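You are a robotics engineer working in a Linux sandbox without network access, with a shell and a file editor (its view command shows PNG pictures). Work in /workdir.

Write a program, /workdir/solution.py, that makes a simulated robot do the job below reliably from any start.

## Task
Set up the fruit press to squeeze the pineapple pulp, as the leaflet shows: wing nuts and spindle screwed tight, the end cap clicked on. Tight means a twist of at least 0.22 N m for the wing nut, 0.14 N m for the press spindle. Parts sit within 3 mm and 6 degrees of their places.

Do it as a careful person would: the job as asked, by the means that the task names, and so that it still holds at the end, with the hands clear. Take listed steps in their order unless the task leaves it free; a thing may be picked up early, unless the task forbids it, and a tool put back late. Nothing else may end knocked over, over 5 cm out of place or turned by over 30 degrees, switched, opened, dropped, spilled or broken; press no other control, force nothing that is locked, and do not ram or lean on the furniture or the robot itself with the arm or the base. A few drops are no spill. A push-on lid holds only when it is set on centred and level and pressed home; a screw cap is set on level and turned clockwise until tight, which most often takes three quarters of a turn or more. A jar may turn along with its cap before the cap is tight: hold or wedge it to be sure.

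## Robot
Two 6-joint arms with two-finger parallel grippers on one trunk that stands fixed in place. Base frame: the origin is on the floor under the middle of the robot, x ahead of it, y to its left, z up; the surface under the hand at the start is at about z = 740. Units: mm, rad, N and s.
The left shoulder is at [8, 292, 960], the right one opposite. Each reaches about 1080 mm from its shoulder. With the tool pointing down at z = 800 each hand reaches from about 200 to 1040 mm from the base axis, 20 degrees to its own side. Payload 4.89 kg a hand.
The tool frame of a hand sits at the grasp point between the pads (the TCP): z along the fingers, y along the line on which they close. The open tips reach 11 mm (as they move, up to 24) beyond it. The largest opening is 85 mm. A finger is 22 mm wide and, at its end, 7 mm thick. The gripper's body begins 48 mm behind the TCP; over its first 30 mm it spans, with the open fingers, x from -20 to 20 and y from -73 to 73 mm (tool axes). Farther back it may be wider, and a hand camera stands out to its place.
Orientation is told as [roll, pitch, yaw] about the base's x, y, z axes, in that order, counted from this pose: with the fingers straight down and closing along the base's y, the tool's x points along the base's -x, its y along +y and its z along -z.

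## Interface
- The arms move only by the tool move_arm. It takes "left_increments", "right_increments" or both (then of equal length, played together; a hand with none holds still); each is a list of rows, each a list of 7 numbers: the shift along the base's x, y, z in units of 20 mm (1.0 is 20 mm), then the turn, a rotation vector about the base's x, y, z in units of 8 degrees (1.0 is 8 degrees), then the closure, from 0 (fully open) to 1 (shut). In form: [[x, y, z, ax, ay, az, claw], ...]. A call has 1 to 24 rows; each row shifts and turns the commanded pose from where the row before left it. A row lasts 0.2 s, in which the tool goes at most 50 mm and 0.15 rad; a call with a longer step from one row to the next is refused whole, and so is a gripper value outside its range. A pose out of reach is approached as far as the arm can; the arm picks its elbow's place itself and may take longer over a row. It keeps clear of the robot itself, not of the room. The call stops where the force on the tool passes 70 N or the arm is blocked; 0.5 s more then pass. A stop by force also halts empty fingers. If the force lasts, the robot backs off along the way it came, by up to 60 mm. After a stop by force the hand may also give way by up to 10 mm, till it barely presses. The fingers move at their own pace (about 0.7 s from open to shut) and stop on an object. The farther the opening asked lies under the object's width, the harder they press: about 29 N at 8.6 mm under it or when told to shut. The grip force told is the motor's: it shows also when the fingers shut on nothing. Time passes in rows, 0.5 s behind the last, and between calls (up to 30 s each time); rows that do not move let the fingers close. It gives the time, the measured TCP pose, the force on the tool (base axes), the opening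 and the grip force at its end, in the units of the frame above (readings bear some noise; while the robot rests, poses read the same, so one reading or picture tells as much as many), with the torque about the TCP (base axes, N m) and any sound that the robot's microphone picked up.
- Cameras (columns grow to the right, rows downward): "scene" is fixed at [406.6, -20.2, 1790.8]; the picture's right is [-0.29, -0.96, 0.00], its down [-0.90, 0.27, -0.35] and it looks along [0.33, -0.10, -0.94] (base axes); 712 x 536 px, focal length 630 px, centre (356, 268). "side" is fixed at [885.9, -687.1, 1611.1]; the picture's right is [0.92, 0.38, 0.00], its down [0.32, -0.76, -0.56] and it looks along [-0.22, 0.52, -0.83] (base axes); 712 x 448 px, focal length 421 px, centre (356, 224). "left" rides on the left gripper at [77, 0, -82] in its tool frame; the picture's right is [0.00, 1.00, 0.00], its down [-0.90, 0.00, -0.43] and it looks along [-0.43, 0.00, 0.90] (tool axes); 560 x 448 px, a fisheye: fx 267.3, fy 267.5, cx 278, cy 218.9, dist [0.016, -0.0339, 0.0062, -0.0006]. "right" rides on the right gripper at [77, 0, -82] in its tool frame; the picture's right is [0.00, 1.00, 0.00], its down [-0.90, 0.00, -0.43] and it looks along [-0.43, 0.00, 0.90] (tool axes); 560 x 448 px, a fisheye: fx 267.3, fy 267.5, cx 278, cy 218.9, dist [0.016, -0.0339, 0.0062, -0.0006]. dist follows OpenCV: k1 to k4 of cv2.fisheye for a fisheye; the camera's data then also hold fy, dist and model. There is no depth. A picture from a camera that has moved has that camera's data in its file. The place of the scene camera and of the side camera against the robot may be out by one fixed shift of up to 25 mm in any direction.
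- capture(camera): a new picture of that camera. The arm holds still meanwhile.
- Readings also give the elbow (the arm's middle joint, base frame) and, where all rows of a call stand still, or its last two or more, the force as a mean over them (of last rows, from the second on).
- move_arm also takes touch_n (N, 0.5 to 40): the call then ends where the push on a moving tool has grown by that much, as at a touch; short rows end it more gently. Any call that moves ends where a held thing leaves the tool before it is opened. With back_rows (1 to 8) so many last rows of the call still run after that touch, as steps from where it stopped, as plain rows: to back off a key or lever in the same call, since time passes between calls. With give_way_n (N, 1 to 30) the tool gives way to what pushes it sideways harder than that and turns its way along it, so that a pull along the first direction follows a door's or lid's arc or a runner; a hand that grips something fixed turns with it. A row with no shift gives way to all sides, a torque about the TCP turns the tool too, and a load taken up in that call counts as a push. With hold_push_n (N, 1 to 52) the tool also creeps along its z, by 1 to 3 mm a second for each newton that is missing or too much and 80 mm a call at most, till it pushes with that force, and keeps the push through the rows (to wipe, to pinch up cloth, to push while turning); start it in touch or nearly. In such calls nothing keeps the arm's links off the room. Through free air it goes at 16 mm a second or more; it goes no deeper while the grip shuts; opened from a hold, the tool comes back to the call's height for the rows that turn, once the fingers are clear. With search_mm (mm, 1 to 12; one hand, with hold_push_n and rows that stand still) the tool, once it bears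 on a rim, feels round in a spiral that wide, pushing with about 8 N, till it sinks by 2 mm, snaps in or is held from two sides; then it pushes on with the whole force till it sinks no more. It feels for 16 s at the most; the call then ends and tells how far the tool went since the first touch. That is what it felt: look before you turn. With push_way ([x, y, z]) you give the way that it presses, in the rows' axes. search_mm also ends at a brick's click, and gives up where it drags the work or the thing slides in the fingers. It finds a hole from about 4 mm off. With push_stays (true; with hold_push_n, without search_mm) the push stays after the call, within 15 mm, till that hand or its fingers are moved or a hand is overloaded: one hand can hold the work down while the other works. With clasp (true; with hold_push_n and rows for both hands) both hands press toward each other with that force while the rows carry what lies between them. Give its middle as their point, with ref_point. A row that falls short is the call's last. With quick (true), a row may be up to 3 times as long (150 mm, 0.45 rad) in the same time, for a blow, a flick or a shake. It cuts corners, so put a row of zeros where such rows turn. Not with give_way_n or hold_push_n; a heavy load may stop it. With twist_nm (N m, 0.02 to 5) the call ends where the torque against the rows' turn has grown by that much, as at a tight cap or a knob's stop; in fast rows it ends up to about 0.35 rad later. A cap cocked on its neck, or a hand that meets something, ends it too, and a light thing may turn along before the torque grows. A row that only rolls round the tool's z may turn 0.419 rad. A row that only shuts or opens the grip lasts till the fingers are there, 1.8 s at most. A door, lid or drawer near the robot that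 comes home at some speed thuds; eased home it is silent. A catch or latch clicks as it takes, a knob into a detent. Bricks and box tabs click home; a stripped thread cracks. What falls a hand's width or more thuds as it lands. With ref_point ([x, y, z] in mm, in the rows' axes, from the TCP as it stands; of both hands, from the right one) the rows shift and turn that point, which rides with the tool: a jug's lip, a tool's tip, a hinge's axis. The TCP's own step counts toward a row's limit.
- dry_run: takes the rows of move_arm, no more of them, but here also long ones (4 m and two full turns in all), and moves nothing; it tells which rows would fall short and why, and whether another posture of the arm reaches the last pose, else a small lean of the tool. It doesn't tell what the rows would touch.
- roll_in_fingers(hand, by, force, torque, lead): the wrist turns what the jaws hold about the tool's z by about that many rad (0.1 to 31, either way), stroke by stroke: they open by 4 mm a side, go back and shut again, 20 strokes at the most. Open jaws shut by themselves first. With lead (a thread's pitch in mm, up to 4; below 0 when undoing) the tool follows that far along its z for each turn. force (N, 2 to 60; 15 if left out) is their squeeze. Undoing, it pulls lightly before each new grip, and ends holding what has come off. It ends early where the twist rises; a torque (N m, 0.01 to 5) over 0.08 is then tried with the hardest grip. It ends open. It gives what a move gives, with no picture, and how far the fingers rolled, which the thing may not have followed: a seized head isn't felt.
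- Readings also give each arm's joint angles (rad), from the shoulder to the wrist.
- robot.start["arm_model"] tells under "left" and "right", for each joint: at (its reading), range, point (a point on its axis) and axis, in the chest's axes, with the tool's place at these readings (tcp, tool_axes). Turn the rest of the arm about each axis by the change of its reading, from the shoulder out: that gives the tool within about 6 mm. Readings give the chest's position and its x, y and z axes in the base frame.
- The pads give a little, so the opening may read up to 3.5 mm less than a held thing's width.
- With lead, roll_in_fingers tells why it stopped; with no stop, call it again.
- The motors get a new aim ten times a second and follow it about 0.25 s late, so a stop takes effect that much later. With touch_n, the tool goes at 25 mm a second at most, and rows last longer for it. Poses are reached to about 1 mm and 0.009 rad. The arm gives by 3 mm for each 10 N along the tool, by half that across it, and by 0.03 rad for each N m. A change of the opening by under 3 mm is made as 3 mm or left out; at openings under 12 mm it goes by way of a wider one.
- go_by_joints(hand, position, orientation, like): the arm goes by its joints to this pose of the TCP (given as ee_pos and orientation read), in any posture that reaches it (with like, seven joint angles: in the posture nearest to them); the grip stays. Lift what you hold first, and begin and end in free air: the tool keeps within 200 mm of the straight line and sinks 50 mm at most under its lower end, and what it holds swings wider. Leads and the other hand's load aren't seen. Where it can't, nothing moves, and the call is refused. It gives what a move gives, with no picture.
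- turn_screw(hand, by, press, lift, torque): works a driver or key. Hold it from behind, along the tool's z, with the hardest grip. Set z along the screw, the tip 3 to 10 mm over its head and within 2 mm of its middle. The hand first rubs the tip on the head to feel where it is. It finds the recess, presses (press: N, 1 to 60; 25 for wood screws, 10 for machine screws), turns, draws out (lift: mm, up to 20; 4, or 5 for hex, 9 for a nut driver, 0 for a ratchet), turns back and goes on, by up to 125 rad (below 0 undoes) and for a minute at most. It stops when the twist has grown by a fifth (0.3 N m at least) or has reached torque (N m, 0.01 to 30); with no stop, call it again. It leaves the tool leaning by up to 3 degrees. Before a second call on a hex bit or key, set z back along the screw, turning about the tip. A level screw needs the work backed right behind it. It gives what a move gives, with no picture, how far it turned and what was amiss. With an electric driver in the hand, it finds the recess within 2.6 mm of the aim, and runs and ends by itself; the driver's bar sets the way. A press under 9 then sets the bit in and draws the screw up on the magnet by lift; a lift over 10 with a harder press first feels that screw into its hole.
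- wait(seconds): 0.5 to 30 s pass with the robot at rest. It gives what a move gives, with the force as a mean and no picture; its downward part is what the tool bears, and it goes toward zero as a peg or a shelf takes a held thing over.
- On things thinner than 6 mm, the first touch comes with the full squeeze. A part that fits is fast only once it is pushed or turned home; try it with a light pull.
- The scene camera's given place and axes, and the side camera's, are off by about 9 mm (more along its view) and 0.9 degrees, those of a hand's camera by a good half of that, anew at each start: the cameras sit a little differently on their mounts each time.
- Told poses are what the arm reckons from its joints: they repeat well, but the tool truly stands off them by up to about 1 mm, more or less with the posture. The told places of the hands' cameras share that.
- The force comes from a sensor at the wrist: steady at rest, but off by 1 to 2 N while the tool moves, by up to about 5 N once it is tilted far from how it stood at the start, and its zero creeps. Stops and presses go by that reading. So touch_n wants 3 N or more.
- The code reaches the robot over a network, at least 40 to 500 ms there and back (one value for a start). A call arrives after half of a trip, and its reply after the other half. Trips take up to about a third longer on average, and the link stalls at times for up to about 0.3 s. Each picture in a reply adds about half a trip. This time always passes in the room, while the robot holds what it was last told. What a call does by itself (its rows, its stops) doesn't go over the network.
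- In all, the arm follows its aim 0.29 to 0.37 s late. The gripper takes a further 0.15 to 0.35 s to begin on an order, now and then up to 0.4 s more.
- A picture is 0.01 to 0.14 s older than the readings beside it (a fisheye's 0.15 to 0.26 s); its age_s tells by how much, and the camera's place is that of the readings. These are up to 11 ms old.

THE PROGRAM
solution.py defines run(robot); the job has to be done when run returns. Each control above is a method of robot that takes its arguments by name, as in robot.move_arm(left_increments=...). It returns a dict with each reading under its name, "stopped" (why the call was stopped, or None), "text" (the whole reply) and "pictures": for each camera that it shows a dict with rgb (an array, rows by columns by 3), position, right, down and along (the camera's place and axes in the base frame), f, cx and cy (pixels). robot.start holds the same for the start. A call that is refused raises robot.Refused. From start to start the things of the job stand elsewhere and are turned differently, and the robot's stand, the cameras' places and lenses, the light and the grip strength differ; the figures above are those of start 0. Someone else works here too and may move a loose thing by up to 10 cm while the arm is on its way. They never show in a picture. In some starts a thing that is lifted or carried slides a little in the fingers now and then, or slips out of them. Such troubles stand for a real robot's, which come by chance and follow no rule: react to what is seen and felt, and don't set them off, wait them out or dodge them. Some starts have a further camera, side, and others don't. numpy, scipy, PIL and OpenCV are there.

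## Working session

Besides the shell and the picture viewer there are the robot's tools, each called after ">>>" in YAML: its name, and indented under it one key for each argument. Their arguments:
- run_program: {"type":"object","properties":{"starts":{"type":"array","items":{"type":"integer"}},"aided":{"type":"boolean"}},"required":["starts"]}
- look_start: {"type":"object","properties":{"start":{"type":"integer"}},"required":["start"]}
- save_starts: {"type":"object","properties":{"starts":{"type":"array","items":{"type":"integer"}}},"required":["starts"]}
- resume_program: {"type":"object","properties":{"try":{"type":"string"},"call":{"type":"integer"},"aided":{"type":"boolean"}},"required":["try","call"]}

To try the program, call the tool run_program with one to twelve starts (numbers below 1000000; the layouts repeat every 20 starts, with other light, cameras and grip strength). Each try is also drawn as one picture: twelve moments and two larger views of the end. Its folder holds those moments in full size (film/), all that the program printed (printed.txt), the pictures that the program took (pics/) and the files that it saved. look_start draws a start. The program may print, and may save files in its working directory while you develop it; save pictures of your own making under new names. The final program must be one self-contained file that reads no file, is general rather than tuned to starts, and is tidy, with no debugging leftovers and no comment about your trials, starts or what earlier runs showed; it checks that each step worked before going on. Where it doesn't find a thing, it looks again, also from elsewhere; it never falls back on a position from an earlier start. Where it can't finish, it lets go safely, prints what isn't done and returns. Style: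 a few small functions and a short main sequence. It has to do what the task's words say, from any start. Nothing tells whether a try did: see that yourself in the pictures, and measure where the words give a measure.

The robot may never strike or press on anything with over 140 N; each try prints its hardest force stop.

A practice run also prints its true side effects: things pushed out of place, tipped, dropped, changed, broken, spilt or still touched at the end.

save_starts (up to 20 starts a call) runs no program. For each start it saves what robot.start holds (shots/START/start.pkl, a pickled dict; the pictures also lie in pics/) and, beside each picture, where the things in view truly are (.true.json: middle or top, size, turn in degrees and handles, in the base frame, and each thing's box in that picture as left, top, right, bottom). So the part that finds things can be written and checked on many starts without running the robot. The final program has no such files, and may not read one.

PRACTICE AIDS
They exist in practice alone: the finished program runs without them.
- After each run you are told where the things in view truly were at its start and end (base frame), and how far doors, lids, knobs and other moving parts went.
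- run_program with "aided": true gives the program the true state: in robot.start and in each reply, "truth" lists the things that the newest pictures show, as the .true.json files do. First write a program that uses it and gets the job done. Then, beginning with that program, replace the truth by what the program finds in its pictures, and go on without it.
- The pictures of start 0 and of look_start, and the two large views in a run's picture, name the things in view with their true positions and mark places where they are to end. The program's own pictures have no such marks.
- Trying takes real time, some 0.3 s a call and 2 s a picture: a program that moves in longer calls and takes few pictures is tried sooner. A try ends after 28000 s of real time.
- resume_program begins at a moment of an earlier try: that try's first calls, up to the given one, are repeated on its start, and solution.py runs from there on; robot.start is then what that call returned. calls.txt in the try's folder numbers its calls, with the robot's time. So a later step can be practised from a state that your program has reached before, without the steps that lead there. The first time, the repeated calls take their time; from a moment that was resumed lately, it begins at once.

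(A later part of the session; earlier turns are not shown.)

>>> run_program:
  starts: [63,89,94,96,99,80,81,82,83,84,85,87]

```text
start 63: the program ran to its end; ended at 888 s after 468 calls; force stops 0; side effects: none; picture: runs/022_start63/film.png
truly, at the start (base frame, mm): press frame middle [647.0, -149.0, 858.0], turned 102.0 degrees; juice glass middle [469.0, -266.0, 765.0], turned 69.0 degrees; juice pan middle [701.0, 83.0, 753.0], turned -103.0 degrees; perforated sleeve middle [756.0, 240.0, 775.0], turned -55.0 degrees; pineapple pulp bundle middle [491.0, 98.0, 763.0], turned -91.0 degrees; wooden piston middle [637.0, 248.0, 763.0], turned -78.0 degrees; crossbar middle [619.0, -441.0, 752.0], turned -94.0 degrees; thick washer middle [505.0, -355.0, 758.0], turned -88.0 degrees; thick washer middle [506.0, -405.0, 758.0], turned -88.0 degrees; hand wheel middle [730.0, -533.0, 748.0], turned 130.0 degrees; wing nut middle [508.0, -460.0, 758.0], turned 2.0 degrees; wing nut middle [509.0, -510.0, 758.0], turned 2.0 degrees; press spindle middle [717.0, -364.0, 801.0], turned -76.0 degrees; end cap middle [511.0, -557.0, 757.0], turned -88.0 degrees; parts board middle [508.0, -455.0, 748.0], turned -88.0 degrees; small saucer middle [491.0, 98.0, 748.0], turned -91.0 degrees
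truly, at the end (base frame, mm): press frame middle [646.0, -149.0, 858.0], turned 102.0 degrees; juice glass middle [716.0, -133.0, 771.0], turned 81.0 degrees; juice pan middle [629.0, -152.0, 823.0], turned 102.0 degrees; perforated sleeve middle [613.0, -155.0, 849.0], turned -88.0 degrees; pineapple pulp bundle middle [614.0, -155.0, 832.0], turned -109.0 degrees; wooden piston middle [612.0, -155.0, 873.0], turned -111.0 degrees; crossbar middle [614.0, -155.0, 952.0], turned 102.0 degrees; thick washer middle [632.0, -243.0, 960.0], turned -77.0 degrees; thick washer middle [596.0, -67.0, 960.0], turned -61.0 degrees; hand wheel middle [614.0, -154.0, 990.0], turned 156.0 degrees; wing nut middle [632.0, -244.0, 973.0], turned 29.0 degrees; wing nut middle [596.0, -67.0, 973.0], turned 97.0 degrees; press spindle middle [614.0, -155.0, 954.0], turned -19.0 degrees; end cap middle [614.0, -155.0, 1009.0], turned -48.0 degrees; parts board middle [508.0, -455.0, 748.0], turned -88.0 degrees; cracker tray middle [565.0, 615.0, 761.0], turned -90.0 degrees

start 89: the program ran to its end; ended at 1374 s after 674 calls; force stops 0; side effects: none; picture: runs/022_start89/film.png
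truly, at the start (base frame, mm): press frame middle [812.0, -89.0, 858.0], turned -107.0 degrees; juice glass middle [589.0, 104.0, 765.0], turned 60.0 degrees; juice pan middle [893.0, 158.0, 753.0], turned -87.0 degrees; perforated sleeve middle [878.0, 291.0, 775.0], turned 84.0 degrees; pineapple pulp bundle middle [631.0, 214.0, 763.0], turned -92.0 degrees; wooden piston middle [732.0, 333.0, 763.0], turned -109.0 degrees; crossbar middle [778.0, -362.0, 752.0], turned -77.0 degrees; thick washer middle [638.0, -295.0, 758.0], turned -96.0 degrees; thick washer middle [633.0, -345.0, 758.0], turned -96.0 degrees; hand wheel middle [903.0, -532.0, 748.0], turned 53.0 degrees; wing nut middle [627.0, -400.0, 758.0], turned -6.0 degrees; wing nut middle [622.0, -449.0, 758.0], turned -6.0 degrees; press spindle middle [890.0, -284.0, 801.0], turned -96.0 degrees; end cap middle [617.0, -496.0, 757.0], turned -96.0 degrees; parts board middle [628.0, -395.0, 748.0], turned -96.0 degrees; small saucer middle [631.0, 214.0, 748.0], turned -92.0 degrees
truly, at the end (base frame, mm): press frame middle [811.0, -88.0, 858.0], turned -107.0 degrees; juice glass middle [742.0, -67.0, 771.0], turned 58.0 degrees; juice pan middle [827.0, -94.0, 823.0], turned -107.0 degrees; perforated sleeve middle [843.0, -98.0, 849.0], turned 22.0 degrees; pineapple pulp bundle middle [844.0, -98.0, 832.0], turned -123.0 degrees; wooden piston middle [843.0, -97.0, 873.0], turned -127.0 degrees; crossbar middle [844.0, -98.0, 952.0], turned 73.0 degrees; thick washer middle [869.0, -12.0, 960.0], turned -57.0 degrees; thick washer middle [817.0, -184.0, 960.0], turned -91.0 degrees; hand wheel middle [844.0, -98.0, 990.0], turned 81.0 degrees; wing nut middle [869.0, -11.0, 973.0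], turned 41.0 degrees; wing nut middle [816.0, -184.0, 973.0], turned 86.0 degrees; press spindle middle [844.0, -98.0, 954.0], turned -38.0 degrees; end cap middle [844.0, -98.0, 1009.0], turned -62.0 degrees; parts board middle [628.0, -395.0, 748.0], turned -96.0 degrees
t738.5 #372 Setback: the wing nut has slipped out of the fingers.

start 94: the program ran to its end; ended at 1843 s after 762 calls; force stops 0; side effects: none; picture: runs/022_start94/film.png
truly, at the start (base frame, mm): press frame middle [771.0, 58.0, 858.0], turned -71.0 degrees; juice glass middle [592.0, 463.0, 765.0], turned -100.0 degrees; juice pan middle [857.0, 301.0, 753.0], turned -84.0 degrees; perforated sleeve middle [789.0, 446.0, 775.0], turned 162.0 degrees; pineapple pulp bundle middle [630.0, 278.0, 763.0], turned -91.0 degrees; wooden piston middle [682.0, 465.0, 763.0], turned -94.0 degrees; crossbar middle [749.0, -246.0, 752.0], turned -91.0 degrees; thick washer middle [655.0, -126.0, 758.0], turned -93.0 degrees; thick washer middle [653.0, -176.0, 758.0], turned -93.0 degrees; hand wheel middle [869.0, -269.0, 748.0], turned -125.0 degrees; wing nut middle [650.0, -231.0, 758.0], turned -3.0 degrees; wing nut middle [647.0, -281.0, 758.0], turned -3.0 degrees; press spindle middle [887.0, -158.0, 801.0], turned -88.0 degrees; end cap middle [644.0, -328.0, 757.0], turned -93.0 degrees; parts board middle [650.0, -226.0, 748.0], turned -93.0 degrees; small saucer middle [630.0, 279.0, 748.0], turned -91.0 degrees
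truly, at the end (base frame, mm): press frame middle [771.0, 58.0, 858.0], turned -72.0 degrees; juice glass middle [704.0, 36.0, 771.0], turned -96.0 degrees; juice pan middle [787.0, 63.0, 823.0], turned -72.0 degrees; perforated sleeve middle [803.0, 69.0, 849.0], turned 134.0 degrees; pineapple pulp bundle middle [802.0, 68.0, 832.0], turned -108.0 degrees; wooden piston middle [802.0, 68.0, 873.0], turned -125.0 degrees; crossbar middle [802.0, 69.0, 952.0], turned -71.0 degrees; thick washer middle [773.0, 154.0, 960.0], turned -72.0 degrees; thick washer middle [831.0, -16.0, 960.0], turned -91.0 degrees; hand wheel middle [803.0, 69.0, 990.0], turned -106.0 degrees; wing nut middle [774.0, 154.0, 973.0], turned 64.0 degrees; wing nut middle [831.0, -17.0, 973.0], turned 49.0 degrees; press spindle middle [802.0, 69.0, 954.0], turned -15.0 degrees; end cap middle [802.0, 69.0, 1009.0], turned 126.0 degrees; white bearing middle [630.0, -635.0, 758.0], turned -90.0 degrees; white bearing middle [680.0, -635.0, 758.0], turned -90.0 degrees
t173.2 #76 Setback: the pulp has slipped out of the fingers.
t388.9 #149 Setback: the fingers missed the piston.
t1478.1 #655 Setback: the cap has slipped out of the fingers.
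t1644.2 #697 Setback: the cap is not where it was.

start 96: the program ran to its end; ended at 1399 s after 604 calls; force stops 0; side effects: none; picture: runs/022_start96/film.png
truly, at the start (base frame, mm): press frame middle [796.0, 40.0, 858.0], turned -85.0 degrees; juice glass middle [608.0, 140.0, 765.0], turned 171.0 degrees; juice pan middle [841.0, 253.0, 753.0], turned 88.0 degrees; perforated sleeve middle [918.0, 396.0, 775.0], turned 6.0 degrees; pineapple pulp bundle middle [661.0, 285.0, 763.0], turned -91.0 degrees; wooden piston middle [643.0, 410.0, 763.0], turned -33.0 degrees; crossbar middle [747.0, -257.0, 752.0], turned -100.0 degrees; thick washer middle [603.0, -169.0, 758.0], turned -87.0 degrees; thick washer middle [605.0, -219.0, 758.0], turned -87.0 degrees; hand wheel middle [862.0, -395.0, 748.0], turned -82.0 degrees; wing nut middle [608.0, -274.0, 758.0], turned 3.0 degrees; wing nut middle [611.0, -324.0, 758.0], turned 3.0 degrees; press spindle middle [878.0, -248.0, 801.0], turned -99.0 degrees; end cap middle [614.0, -371.0, 757.0], turned -87.0 degrees; parts board middle [608.0, -269.0, 748.0], turned -87.0 degrees; small saucer middle [661.0, 285.0, 748.0], turned -91.0 degrees
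truly, at the end (base frame, mm): press frame middle [797.0, 40.0, 858.0], turned -85.0 degrees; juice glass middle [726.0, 37.0, 771.0], turned -169.0 degrees; juice pan middle [814.0, 42.0, 823.0], turned -85.0 degrees; perforated sleeve middle [829.0, 44.0, 849.0], turned -19.0 degrees; pineapple pulp bundle middle [830.0, 44.0, 832.0], turned -101.0 degrees; wooden piston middle [829.0, 44.0, 873.0], turned -72.0 degrees; crossbar middle [830.0, 44.0, 952.0], turned -85.0 degrees; thick washer middle [823.0, 133.0, 960.0], turned -83.0 degrees; thick washer middle [837.0, -46.0, 960.0], turned -71.0 degrees; hand wheel middle [830.0, 44.0, 990.0], turned -47.0 degrees; wing nut middle [822.0, 133.0, 973.0], turned 63.0 degrees; wing nut middle [837.0, -47.0, 973.0], turned 52.0 degrees; press spindle middle [830.0, 44.0, 954.0], turned -40.0 degrees; end cap middle [830.0, 44.0, 1009.0], turned -55.0 degrees; white bearing middle [630.0, -685.0, 758.0], turned -90.0 degrees; parts board middle [608.0, -269.0, 748.0], turned -87.0 degrees

start 99: the program ran to its end; ended at 1097 s after 562 calls; force stops 0; side effects: none; picture: runs/022_start99/film.png
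truly, at the start (base frame, mm): press frame middle [791.0, -30.0, 858.0], turned -90.0 degrees; juice glass middle [629.0, 33.0, 765.0], turned -94.0 degrees; juice pan middle [857.0, 218.0, 753.0], turned -121.0 degrees; perforated sleeve middle [929.0, 386.0, 775.0], turned 87.0 degrees; pineapple pulp bundle middle [592.0, 277.0, 763.0], turned -110.0 degrees; wooden piston middle [806.0, 372.0, 763.0], turned 95.0 degrees; crossbar middle [530.0, -371.0, 752.0], turned -85.0 degrees; thick washer middle [626.0, -90.0, 758.0], turned -94.0 degrees; thick washer middle [622.0, -140.0, 758.0], turned -94.0 degrees; hand wheel middle [749.0, -337.0, 748.0], turned -84.0 degrees; wing nut middle [619.0, -195.0, 758.0], turned -4.0 degrees; wing nut middle [616.0, -245.0, 758.0], turned -4.0 degrees; press spindle middle [835.0, -201.0, 801.0], turned -83.0 degrees; end cap middle [612.0, -292.0, 757.0], turned -94.0 degrees; small saucer middle [592.0, 277.0, 748.0], turned -110.0 degrees; parts board middle [619.0, -190.0, 748.0], turned -94.0 degrees
truly, at the end (base frame, mm): press frame middle [791.0, -30.0, 858.0], turned -90.0 degrees; juice glass middle [720.0, -29.0, 771.0], turned -65.0 degrees; juice pan middle [808.0, -30.0, 823.0], turned -91.0 degrees; perforated sleeve middle [824.0, -31.0, 849.0], turned 56.0 degrees; pineapple pulp bundle middle [824.0, -31.0, 832.0], turned -126.0 degrees; wooden piston middle [823.0, -31.0, 873.0], turned 67.0 degrees; crossbar middle [824.0, -31.0, 952.0], turned 90.0 degrees; thick washer middle [825.0, 59.0, 960.0], turned -89.0 degrees; thick washer middle [823.0, -121.0, 960.0], turned -93.0 degrees; hand wheel middle [824.0, -31.0, 990.0], turned -69.0 degrees; wing nut middle [825.0, 59.0, 973.0], turned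 4.0 degrees; wing nut middle [823.0, -121.0, 973.0], turned 70.0 degrees; press spindle middle [824.0, -31.0, 954.0], turned -57.0 degrees; end cap middle [824.0, -31.0, 1009.0], turned -75.0 degrees; white bearing middle [580.0, -685.0, 758.0], turned -90.0 degrees; small saucer middle [592.0, 277.0, 748.0], turned -110.0 degrees

start 80: the program ran to its end; ended at 947 s after 472 calls; force stops 0; side effects: none; picture: runs/022_start80/film.png
truly, at the start (base frame, mm): press frame middle [684.0, -99.0, 858.0], turned -84.0 degrees; juice glass middle [500.0, -140.0, 765.0], turned -139.0 degrees; juice pan middle [939.0, 59.0, 753.0], turned 106.0 degrees; perforated sleeve middle [922.0, 236.0, 775.0], turned -169.0 degrees; pineapple pulp bundle middle [653.0, 175.0, 763.0], turned -93.0 degrees; wooden piston middle [670.0, 306.0, 763.0], turned 176.0 degrees; crossbar middle [656.0, -380.0, 752.0], turned -99.0 degrees; thick washer middle [533.0, -286.0, 758.0], turned -84.0 degrees; thick washer middle [538.0, -336.0, 758.0], turned -84.0 degrees; hand wheel middle [805.0, -484.0, 748.0], turned 174.0 degrees; wing nut middle [543.0, -390.0, 758.0], turned 6.0 degrees; wing nut middle [548.0, -440.0, 758.0], turned 6.0 degrees; press spindle middle [775.0, -323.0, 801.0], turned -113.0 degrees; end cap middle [553.0, -487.0, 757.0], turned -84.0 degrees; small saucer middle [653.0, 175.0, 748.0], turned -93.0 degrees; parts board middle [543.0, -385.0, 748.0], turned -84.0 degrees
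truly, at the end (base frame, mm): press frame middle [684.0, -99.0, 858.0], turned -84.0 degrees; juice glass middle [614.0, -106.0, 771.0], turned -148.0 degrees; juice pan middle [702.0, -97.0, 823.0], turned -84.0 degrees; perforated sleeve middle [717.0, -96.0, 849.0], turned 167.0 degrees; pineapple pulp bundle middle [718.0, -96.0, 832.0], turned -103.0 degrees; wooden piston middle [717.0, -96.0, 873.0], turned 151.0 degrees; crossbar middle [717.0, -95.0, 952.0], turned 96.0 degrees; thick washer middle [708.0, -6.0, 960.0], turned -53.0 degrees; thick washer middle [727.0, -185.0, 960.0], turned -67.0 degrees; hand wheel middle [717.0, -95.0, 990.0], turned -148.0 degrees; wing nut middle [708.0, -6.0, 973.0], turned 89.0 degrees; wing nut middle [726.0, -185.0, 973.0], turned 77.0 degrees; press spindle middle [717.0, -95.0, 954.0], turned -38.0 degrees; end cap middle [717.0, -95.0, 1009.0], turned -38.0 degrees; parts board middle [543.0, -385.0, 748.0], turned -84.0 degrees; cracker tray middle [615.0, 665.0, 761.0], turned -90.0 degrees

start 81: the program ran to its end; ended at 1178 s after 496 calls; force stops 0; side effects: none; picture: runs/022_start81/film.png
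truly, at the start (base frame, mm): press frame middle [661.0, 0.0, 858.0], turned -89.0 degrees; juice glass middle [505.0, 167.0, 765.0], turned 93.0 degrees; juice pan middle [812.0, 241.0, 753.0], turned -64.0 degrees; perforated sleeve middle [755.0, 413.0, 775.0], turned -10.0 degrees; pineapple pulp bundle middle [531.0, 283.0, 763.0], turned -96.0 degrees; wooden piston middle [594.0, 404.0, 763.0], turned -96.0 degrees; crossbar middle [486.0, -367.0, 752.0], turned 85.0 degrees; thick washer middle [563.0, -221.0, 758.0], turned -85.0 degrees; thick washer middle [568.0, -270.0, 758.0], turned -85.0 degrees; hand wheel middle [729.0, -401.0, 748.0], turned -121.0 degrees; wing nut middle [573.0, -325.0, 758.0], turned 5.0 degrees; wing nut middle [578.0, -375.0, 758.0], turned 5.0 degrees; press spindle middle [719.0, -194.0, 801.0], turned -115.0 degrees; end cap middle [582.0, -422.0, 757.0], turned -85.0 degrees; parts board middle [573.0, -320.0, 748.0], turned -85.0 degrees; small saucer middle [531.0, 283.0, 748.0], turned -96.0 degrees
truly, at the end (base frame, mm): press frame middle [660.0, 0.0, 858.0], turned -89.0 degrees; juice glass middle [588.0, -3.0, 771.0], turned 108.0 degrees; juice pan middle [677.0, 0.0, 823.0], turned -89.0 degrees; perforated sleeve middle [694.0, 0.0, 849.0], turned -53.0 degrees; pineapple pulp bundle middle [693.0, 0.0, 832.0], turned -126.0 degrees; wooden piston middle [694.0, 0.0, 873.0], turned -140.0 degrees; crossbar middle [694.0, 0.0, 952.0], turned -89.0 degrees; thick washer middle [692.0, 91.0, 960.0], turned -76.0 degrees; thick washer middle [695.0, -89.0, 960.0], turned -74.0 degrees; hand wheel middle [694.0, 1.0, 990.0], turned -76.0 degrees; wing nut middle [692.0, 90.0, 973.0], turned 96.0 degrees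; wing nut middle [695.0, -90.0, 973.0], turned 87.0 degrees; press spindle middle [694.0, 0.0, 954.0], turned 172.0 degrees; end cap middle [694.0, 0.0, 1009.0], turned -45.0 degrees; white bearing middle [530.0, -685.0, 758.0], turned -90.0 degrees; parts board middle [573.0, -320.0, 748.0], turned -85.0 degrees
t106.2 #33 Setback: the glass is not where it was.

start 82: the program ran to its end; ended at 954 s after 472 calls; force stops 0; side effects: none; picture: runs/022_start82/film.png
truly, at the start (base frame, mm): press frame middle [671.0, -164.0, 858.0], turned -95.0 degrees; juice glass middle [469.0, -66.0, 765.0], turned -124.0 degrees; juice pan middle [715.0, 81.0, 753.0], turned 167.0 degrees; perforated sleeve middle [895.0, 186.0, 775.0], turned -5.0 degrees; pineapple pulp bundle middle [510.0, 156.0, 763.0], turned -94.0 degrees; wooden piston middle [717.0, 233.0, 763.0], turned -169.0 degrees; crossbar middle [617.0, -427.0, 752.0], turned -95.0 degrees; thick washer middle [533.0, -336.0, 758.0], turned -96.0 degrees; thick washer middle [528.0, -386.0, 758.0], turned -96.0 degrees; hand wheel middle [785.0, -495.0, 748.0], turned -105.0 degrees; wing nut middle [521.0, -441.0, 758.0], turned -6.0 degrees; wing nut middle [516.0, -490.0, 758.0], turned -6.0 degrees; press spindle middle [734.0, -340.0, 801.0], turned -79.0 degrees; end cap middle [511.0, -537.0, 757.0], turned -96.0 degrees; parts board middle [522.0, -436.0, 748.0], turned -96.0 degrees; small saucer middle [510.0, 156.0, 748.0], turned -94.0 degrees
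truly, at the end (base frame, mm): press frame middle [671.0, -164.0, 858.0], turned -95.0 degrees; juice glass middle [600.0, -157.0, 771.0], turned -159.0 degrees; juice pan middle [687.0, -166.0, 823.0], turned -95.0 degrees; perforated sleeve middle [703.0, -167.0, 849.0], turned -41.0 degrees; pineapple pulp bundle middle [703.0, -167.0, 832.0], turned -115.0 degrees; wooden piston middle [702.0, -168.0, 873.0], turned 155.0 degrees; crossbar middle [703.0, -168.0, 952.0], turned 84.0 degrees; thick washer middle [712.0, -78.0, 960.0], turned -85.0 degrees; thick washer middle [695.0, -257.0, 960.0], turned -79.0 degrees; hand wheel middle [704.0, -168.0, 990.0], turned -80.0 degrees; wing nut middle [712.0, -78.0, 973.0], turned 76.0 degrees; wing nut middle [695.0, -257.0, 973.0], turned 77.0 degrees; press spindle middle [703.0, -168.0, 954.0], turned -163.0 degrees; end cap middle [703.0, -168.0, 1009.0], turned -50.0 degrees; parts board middle [522.0, -436.0, 748.0], turned -96.0 degrees; cracker tray middle [565.0, 615.0, 761.0], turned -90.0 degrees

start 83: the program ran to its end; ended at 1057 s after 508 calls; force stops 0; side effects: none; picture: runs/022_start83/film.png
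truly, at the start (base frame, mm): press frame middle [647.0, -149.0, 858.0], turned 102.0 degrees; juice glass middle [469.0, -266.0, 765.0], turned 69.0 degrees; juice pan middle [701.0, 83.0, 753.0], turned -103.0 degrees; perforated sleeve middle [756.0, 239.0, 775.0], turned -55.0 degrees; pineapple pulp bundle middle [491.0, 98.0, 763.0], turned -91.0 degrees; wooden piston middle [637.0, 248.0, 763.0], turned -78.0 degrees; crossbar middle [618.0, -441.0, 752.0], turned -94.0 degrees; thick washer middle [505.0, -355.0, 758.0], turned -88.0 degrees; thick washer middle [506.0, -405.0, 758.0], turned -88.0 degrees; hand wheel middle [730.0, -533.0, 748.0], turned 130.0 degrees; wing nut middle [508.0, -460.0, 758.0], turned 2.0 degrees; wing nut middle [509.0, -510.0, 758.0], turned 2.0 degrees; press spindle middle [717.0, -364.0, 801.0], turned -76.0 degrees; end cap middle [511.0, -557.0, 757.0], turned -88.0 degrees; parts board middle [508.0, -455.0, 748.0], turned -88.0 degrees; small saucer middle [491.0, 98.0, 748.0], turned -91.0 degrees
truly, at the end (base frame, mm): press frame middle [647.0, -149.0, 858.0], turned 102.0 degrees; juice glass middle [716.0, -134.0, 771.0], turned 81.0 degrees; juice pan middle [629.0, -153.0, 823.0], turned 102.0 degrees; perforated sleeve middle [614.0, -156.0, 849.0], turned -89.0 degrees; pineapple pulp bundle middle [615.0, -156.0, 832.0], turned -109.0 degrees; wooden piston middle [613.0, -155.0, 873.0], turned -113.0 degrees; crossbar middle [615.0, -155.0, 952.0], turned 101.0 degrees; thick washer middle [633.0, -243.0, 960.0], turned -77.0 degrees; thick washer middle [596.0, -67.0, 960.0], turned -62.0 degrees; hand wheel middle [615.0, -155.0, 990.0], turned 156.0 degrees; wing nut middle [633.0, -244.0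, 973.0], turned 79.0 degrees; wing nut middle [596.0, -67.0, 973.0], turned 103.0 degrees; press spindle middle [615.0, -155.0, 954.0], turned -19.0 degrees; end cap middle [615.0, -155.0, 1009.0], turned -49.0 degrees; parts board middle [508.0, -455.0, 748.0], turned -88.0 degrees; cracker tray middle [565.0, 615.0, 761.0], turned -90.0 degrees
t242.0 #111 Setback: the piston is not where it was.

start 84: the program ran to its end; ended at 1069 s after 525 calls; force stops 0; side effects: none; picture: runs/022_start84/film.png
truly, at the start (base frame, mm): press frame middle [544.0, -31.0, 858.0], turned -177.0 degrees; juice glass middle [656.0, 155.0, 765.0], turned 103.0 degrees; juice pan middle [806.0, 188.0, 753.0], turned -113.0 degrees; perforated sleeve middle [766.0, 348.0, 775.0], turned 98.0 degrees; pineapple pulp bundle middle [542.0, 180.0, 763.0], turned -100.0 degrees; wooden piston middle [597.0, 375.0, 763.0], turned 29.0 degrees; crossbar middle [612.0, -331.0, 752.0], turned -89.0 degrees; thick washer middle [526.0, -284.0, 758.0], turned -93.0 degrees; thick washer middle [523.0, -334.0, 758.0], turned -93.0 degrees; hand wheel middle [710.0, -455.0, 748.0], turned 176.0 degrees; wing nut middle [520.0, -389.0, 758.0], turned -3.0 degrees; wing nut middle [518.0, -438.0, 758.0], turned -3.0 degrees; press spindle middle [723.0, -124.0, 801.0], turned -103.0 degrees; end cap middle [515.0, -485.0, 757.0], turned -93.0 degrees; parts board middle [521.0, -384.0, 748.0], turned -93.0 degrees; small saucer middle [542.0, 180.0, 748.0], turned -100.0 degrees
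truly, at the end (base frame, mm): press frame middle [544.0, -31.0, 858.0], turned -177.0 degrees; juice glass middle [540.0, 41.0, 771.0], turned 36.0 degrees; juice pan middle [546.0, -48.0, 823.0], turned -177.0 degrees; perforated sleeve middle [546.0, -64.0, 849.0], turned 57.0 degrees; pineapple pulp bundle middle [546.0, -64.0, 832.0], turned -108.0 degrees; wooden piston middle [546.0, -65.0, 873.0], turned -12.0 degrees; crossbar middle [546.0, -63.0, 952.0], turned 3.0 degrees; thick washer middle [636.0, -60.0, 960.0], turned -75.0 degrees; thick washer middle [456.0, -67.0, 960.0], turned -57.0 degrees; hand wheel middle [546.0, -64.0, 990.0], turned -150.0 degrees; wing nut middle [636.0, -59.0, 973.0], turned 92.0 degrees; wing nut middle [456.0, -68.0, 973.0], turned 115.0 degrees; press spindle middle [546.0, -63.0, 954.0], turned -49.0 degrees; end cap middle [546.0, -63.0, 1009.0], turned -57.0 degrees; parts board middle [521.0, -384.0, 748.0], turned -93.0 degrees; white bearing middle [480.0, -735.0, 758.0], turned -90.0 degrees
t134.2 #59 Setback: the pan has slipped out of the fingers.
t229.8 #84 Setback: the pan is not where it was.

start 85: the program ran to its end; ended at 973 s after 468 calls; force stops 0; side effects: none; picture: runs/022_start85/film.png
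truly, at the start (base frame, mm): press frame middle [721.0, -99.0, 858.0], turned -94.0 degrees; juice glass middle [680.0, 103.0, 765.0], turned 58.0 degrees; juice pan middle [823.0, 129.0, 753.0], turned -94.0 degrees; perforated sleeve middle [779.0, 277.0, 775.0], turned 111.0 degrees; pineapple pulp bundle middle [622.0, 217.0, 763.0], turned -84.0 degrees; wooden piston middle [568.0, 83.0, 763.0], turned 62.0 degrees; crossbar middle [709.0, -362.0, 752.0], turned -75.0 degrees; thick washer middle [576.0, -293.0, 758.0], turned -92.0 degrees; thick washer middle [574.0, -343.0, 758.0], turned -92.0 degrees; hand wheel middle [839.0, -429.0, 748.0], turned 97.0 degrees; wing nut middle [572.0, -398.0, 758.0], turned -2.0 degrees; wing nut middle [570.0, -448.0, 758.0], turned -2.0 degrees; press spindle middle [841.0, -285.0, 801.0], turned -71.0 degrees; end cap middle [568.0, -495.0, 757.0], turned -92.0 degrees; parts board middle [572.0, -393.0, 748.0], turned -92.0 degrees; small saucer middle [622.0, 217.0, 748.0], turned -84.0 degrees
truly, at the end (base frame, mm): press frame middle [721.0, -99.0, 858.0], turned -94.0 degrees; juice glass middle [650.0, -94.0, 771.0], turned 70.0 degrees; juice pan middle [738.0, -100.0, 823.0], turned -94.0 degrees; perforated sleeve middle [754.0, -101.0, 849.0], turned 77.0 degrees; pineapple pulp bundle middle [754.0, -101.0, 832.0], turned -118.0 degrees; wooden piston middle [754.0, -101.0, 873.0], turned 44.0 degrees; crossbar middle [754.0, -100.0, 952.0], turned 86.0 degrees; thick washer middle [759.0, -11.0, 960.0], turned -91.0 degrees; thick washer middle [747.0, -192.0, 960.0], turned -79.0 degrees; hand wheel middle [754.0, -100.0, 990.0], turned 124.0 degrees; wing nut middle [760.0, -12.0, 973.0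], turned 101.0 degrees; wing nut middle [748.0, -191.0, 973.0], turned 84.0 degrees; press spindle middle [754.0, -100.0, 954.0], turned -168.0 degrees; end cap middle [754.0, -100.0, 1009.0], turned -63.0 degrees; parts board middle [572.0, -393.0, 748.0], turned -92.0 degrees; cracker tray middle [665.0, 665.0, 761.0], turned -90.0 degrees

start 87: the program ran to its end; ended at 1028 s after 506 calls; force stops 0; side effects: none; picture: runs/022_start87/film.png
truly, at the start (base frame, mm): press frame middle [586.0, -54.0, 858.0], turned -87.0 degrees; juice glass middle [400.0, -114.0, 765.0], turned -15.0 degrees; juice pan middle [624.0, 189.0, 753.0], turned 0.0 degrees; perforated sleeve middle [771.0, 169.0, 775.0], turned 24.0 degrees; pineapple pulp bundle middle [481.0, 245.0, 763.0], turned -97.0 degrees; wooden piston middle [440.0, 373.0, 763.0], turned 127.0 degrees; crossbar middle [556.0, -356.0, 752.0], turned -78.0 degrees; thick washer middle [421.0, -220.0, 758.0], turned -81.0 degrees; thick washer middle [428.0, -269.0, 758.0], turned -81.0 degrees; hand wheel middle [681.0, -402.0, 748.0], turned 3.0 degrees; wing nut middle [436.0, -324.0, 758.0], turned 9.0 degrees; wing nut middle [444.0, -373.0, 758.0], turned 9.0 degrees; press spindle middle [651.0, -287.0, 801.0], turned -113.0 degrees; end cap middle [451.0, -420.0, 757.0], turned -81.0 degrees; spindle block middle [651.0, -287.0, 762.0], turned -113.0 degrees; parts board middle [435.0, -319.0, 748.0], turned -81.0 degrees
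truly, at the end (base frame, mm): press frame middle [586.0, -54.0, 858.0], turned -87.0 degrees; juice glass middle [516.0, -57.0, 771.0], turned -43.0 degrees; juice pan middle [604.0, -53.0, 823.0], turned -87.0 degrees; perforated sleeve middle [619.0, -53.0, 849.0], turned 4.0 degrees; pineapple pulp bundle middle [620.0, -53.0, 832.0], turned -124.0 degrees; wooden piston middle [619.0, -54.0, 873.0], turned 85.0 degrees; crossbar middle [619.0, -54.0, 952.0], turned 93.0 degrees; thick washer middle [614.0, 37.0, 960.0], turned -75.0 degrees; thick washer middle [624.0, -143.0, 960.0], turned -59.0 degrees; hand wheel middle [619.0, -53.0, 990.0], turned 41.0 degrees; wing nut middle [615.0, 37.0, 973.0], turned 107.0 degrees; wing nut middle [624.0, -142.0, 973.0], turned 72.0 degrees; press spindle middle [619.0, -54.0, 954.0], turned -49.0 degrees; end cap middle [619.0, -54.0, 1009.0], turned -41.0 degrees; parts board middle [435.0, -319.0, 748.0], turned -81.0 degrees; small saucer middle [481.0, 245.0, 748.0], turned -97.0 degrees
t198.6 #96 Setback: the sleeve has slipped out of the fingers.
```

```bash
cd /workdir && rm -rf dev/src_022 && cp -r src dev/src_022 && export OMP_NUM_THREADS=1 && python3 dev/tq.py 022; ls runs/022_start94 | grep -v -E '^(o_|h_|e_)'; grep -n PRINT runs/022_start94/log.txt | head -30
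```

```text
63 wing k12 dz+0.6 M0.37 g32 w[16, 17, 18] | wing k12 dz+0.4 M0.54 g30 w[17, 18] | spin k7 dz+0.0 M0.31 g32
80 wing k12 dz+1.7 M0.50 g31 w[16, 17, 18] | wing k12 dz-0.1 M0.43 g31 w[17, 18] | spin k7 dz-0.5 M0.35 g30
81 wing k12 dz+0.0 M0.64 g23 w[17, 18] | wing k12 dz+1.0 M0.48 g22 w[16, 17, 18] | spin k7 dz-0.2 M0.26 g22
82 wing k12 dz+1.6 M0.43 g24 w[17, 18] | wing k12 dz+0.2 M0.49 g25 w[16, 17, 18] | spin k7 dz+0.9 M0.26 g24
83 wing k12 dz+1.6 M0.42 g41 w[16, 17, 18] | wing k12 dz+2.5 M0.43 g44 w[17, 18] | spin k7 dz-0.3 M0.56 g43
84 wing k12 dz+1.4 M0.38 g34 w[17, 18] | wing k12 dz+1.5 M0.38 g35 w[16, 17, 18] | spin k7 dz-0.5 M0.27 g35
85 wing k12 dz+1.2 M0.38 g27 w[17, 18] | wing k12 dz+0.9 M0.40 g27 w[17, 18] | spin k7 dz-1.0 M0.26 g27
87 wing k12 dz+1.1 M0.40 g32 w[17, 18] | wing k12 dz+0.9 M0.39 g34 w[17, 18] | spin k7 dz-1.5 M0.26 g35
89 wingL k24 dz+3.1 M0.38 g23 w[17, 18, 42] | wing k12 dz+1.7 M0.37 g22 w[17, 18] | spinL k23 dz-3.7 M0.29 g23
94 wing k12 dz+1.1 M0.38 g25 w[16, 17, 18] | wingL k24 dz+2.6 M0.39 g25 w[16, 17, 18, 42] | spinL k23 dz-0.7 M0.26 g25
96 wing k12 dz+1.0 M0.39 g34 w[16, 17, 18] | wingL k23 dz+1.2 M0.37 g34 w[18, 42] | spinL k23 dz-0.3 M0.26 g34
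99 wing k12 dz+0.6 M0.40 g39 w[17, 18] | wing k12 dz+1.4 M0.54 g39 w[16, 17, 18] | spinL k23 dz-0.6 M0.26 g39
calls.txt
film
film.png
log.txt
pics
printed.txt
solution.py
69:PRINT The glass is in place.
101:PRINT The pan is in place.
113:PRINT Setback: the pulp has slipped out of the fingers.
175:PRINT The pulp is in place.
209:PRINT The sleeve is in place.
220:PRINT Setback: the fingers missed the piston.
282:PRINT The piston is in place.
314:PRINT The crossbar is in place.
346:PRINT The washer is in place.
379:PRINT The washer is in place.
477:PRINT The wing nut is in place.
632:PRINT The wing nut is in place.
779:PRINT The spindle is in place.
813:PRINT The wheel is in place.
826:PRINT Setback: the cap has slipped out of the fingers.
877:PRINT Setback: the cap is not where it was.
961:PRINT The cap is in place.
```

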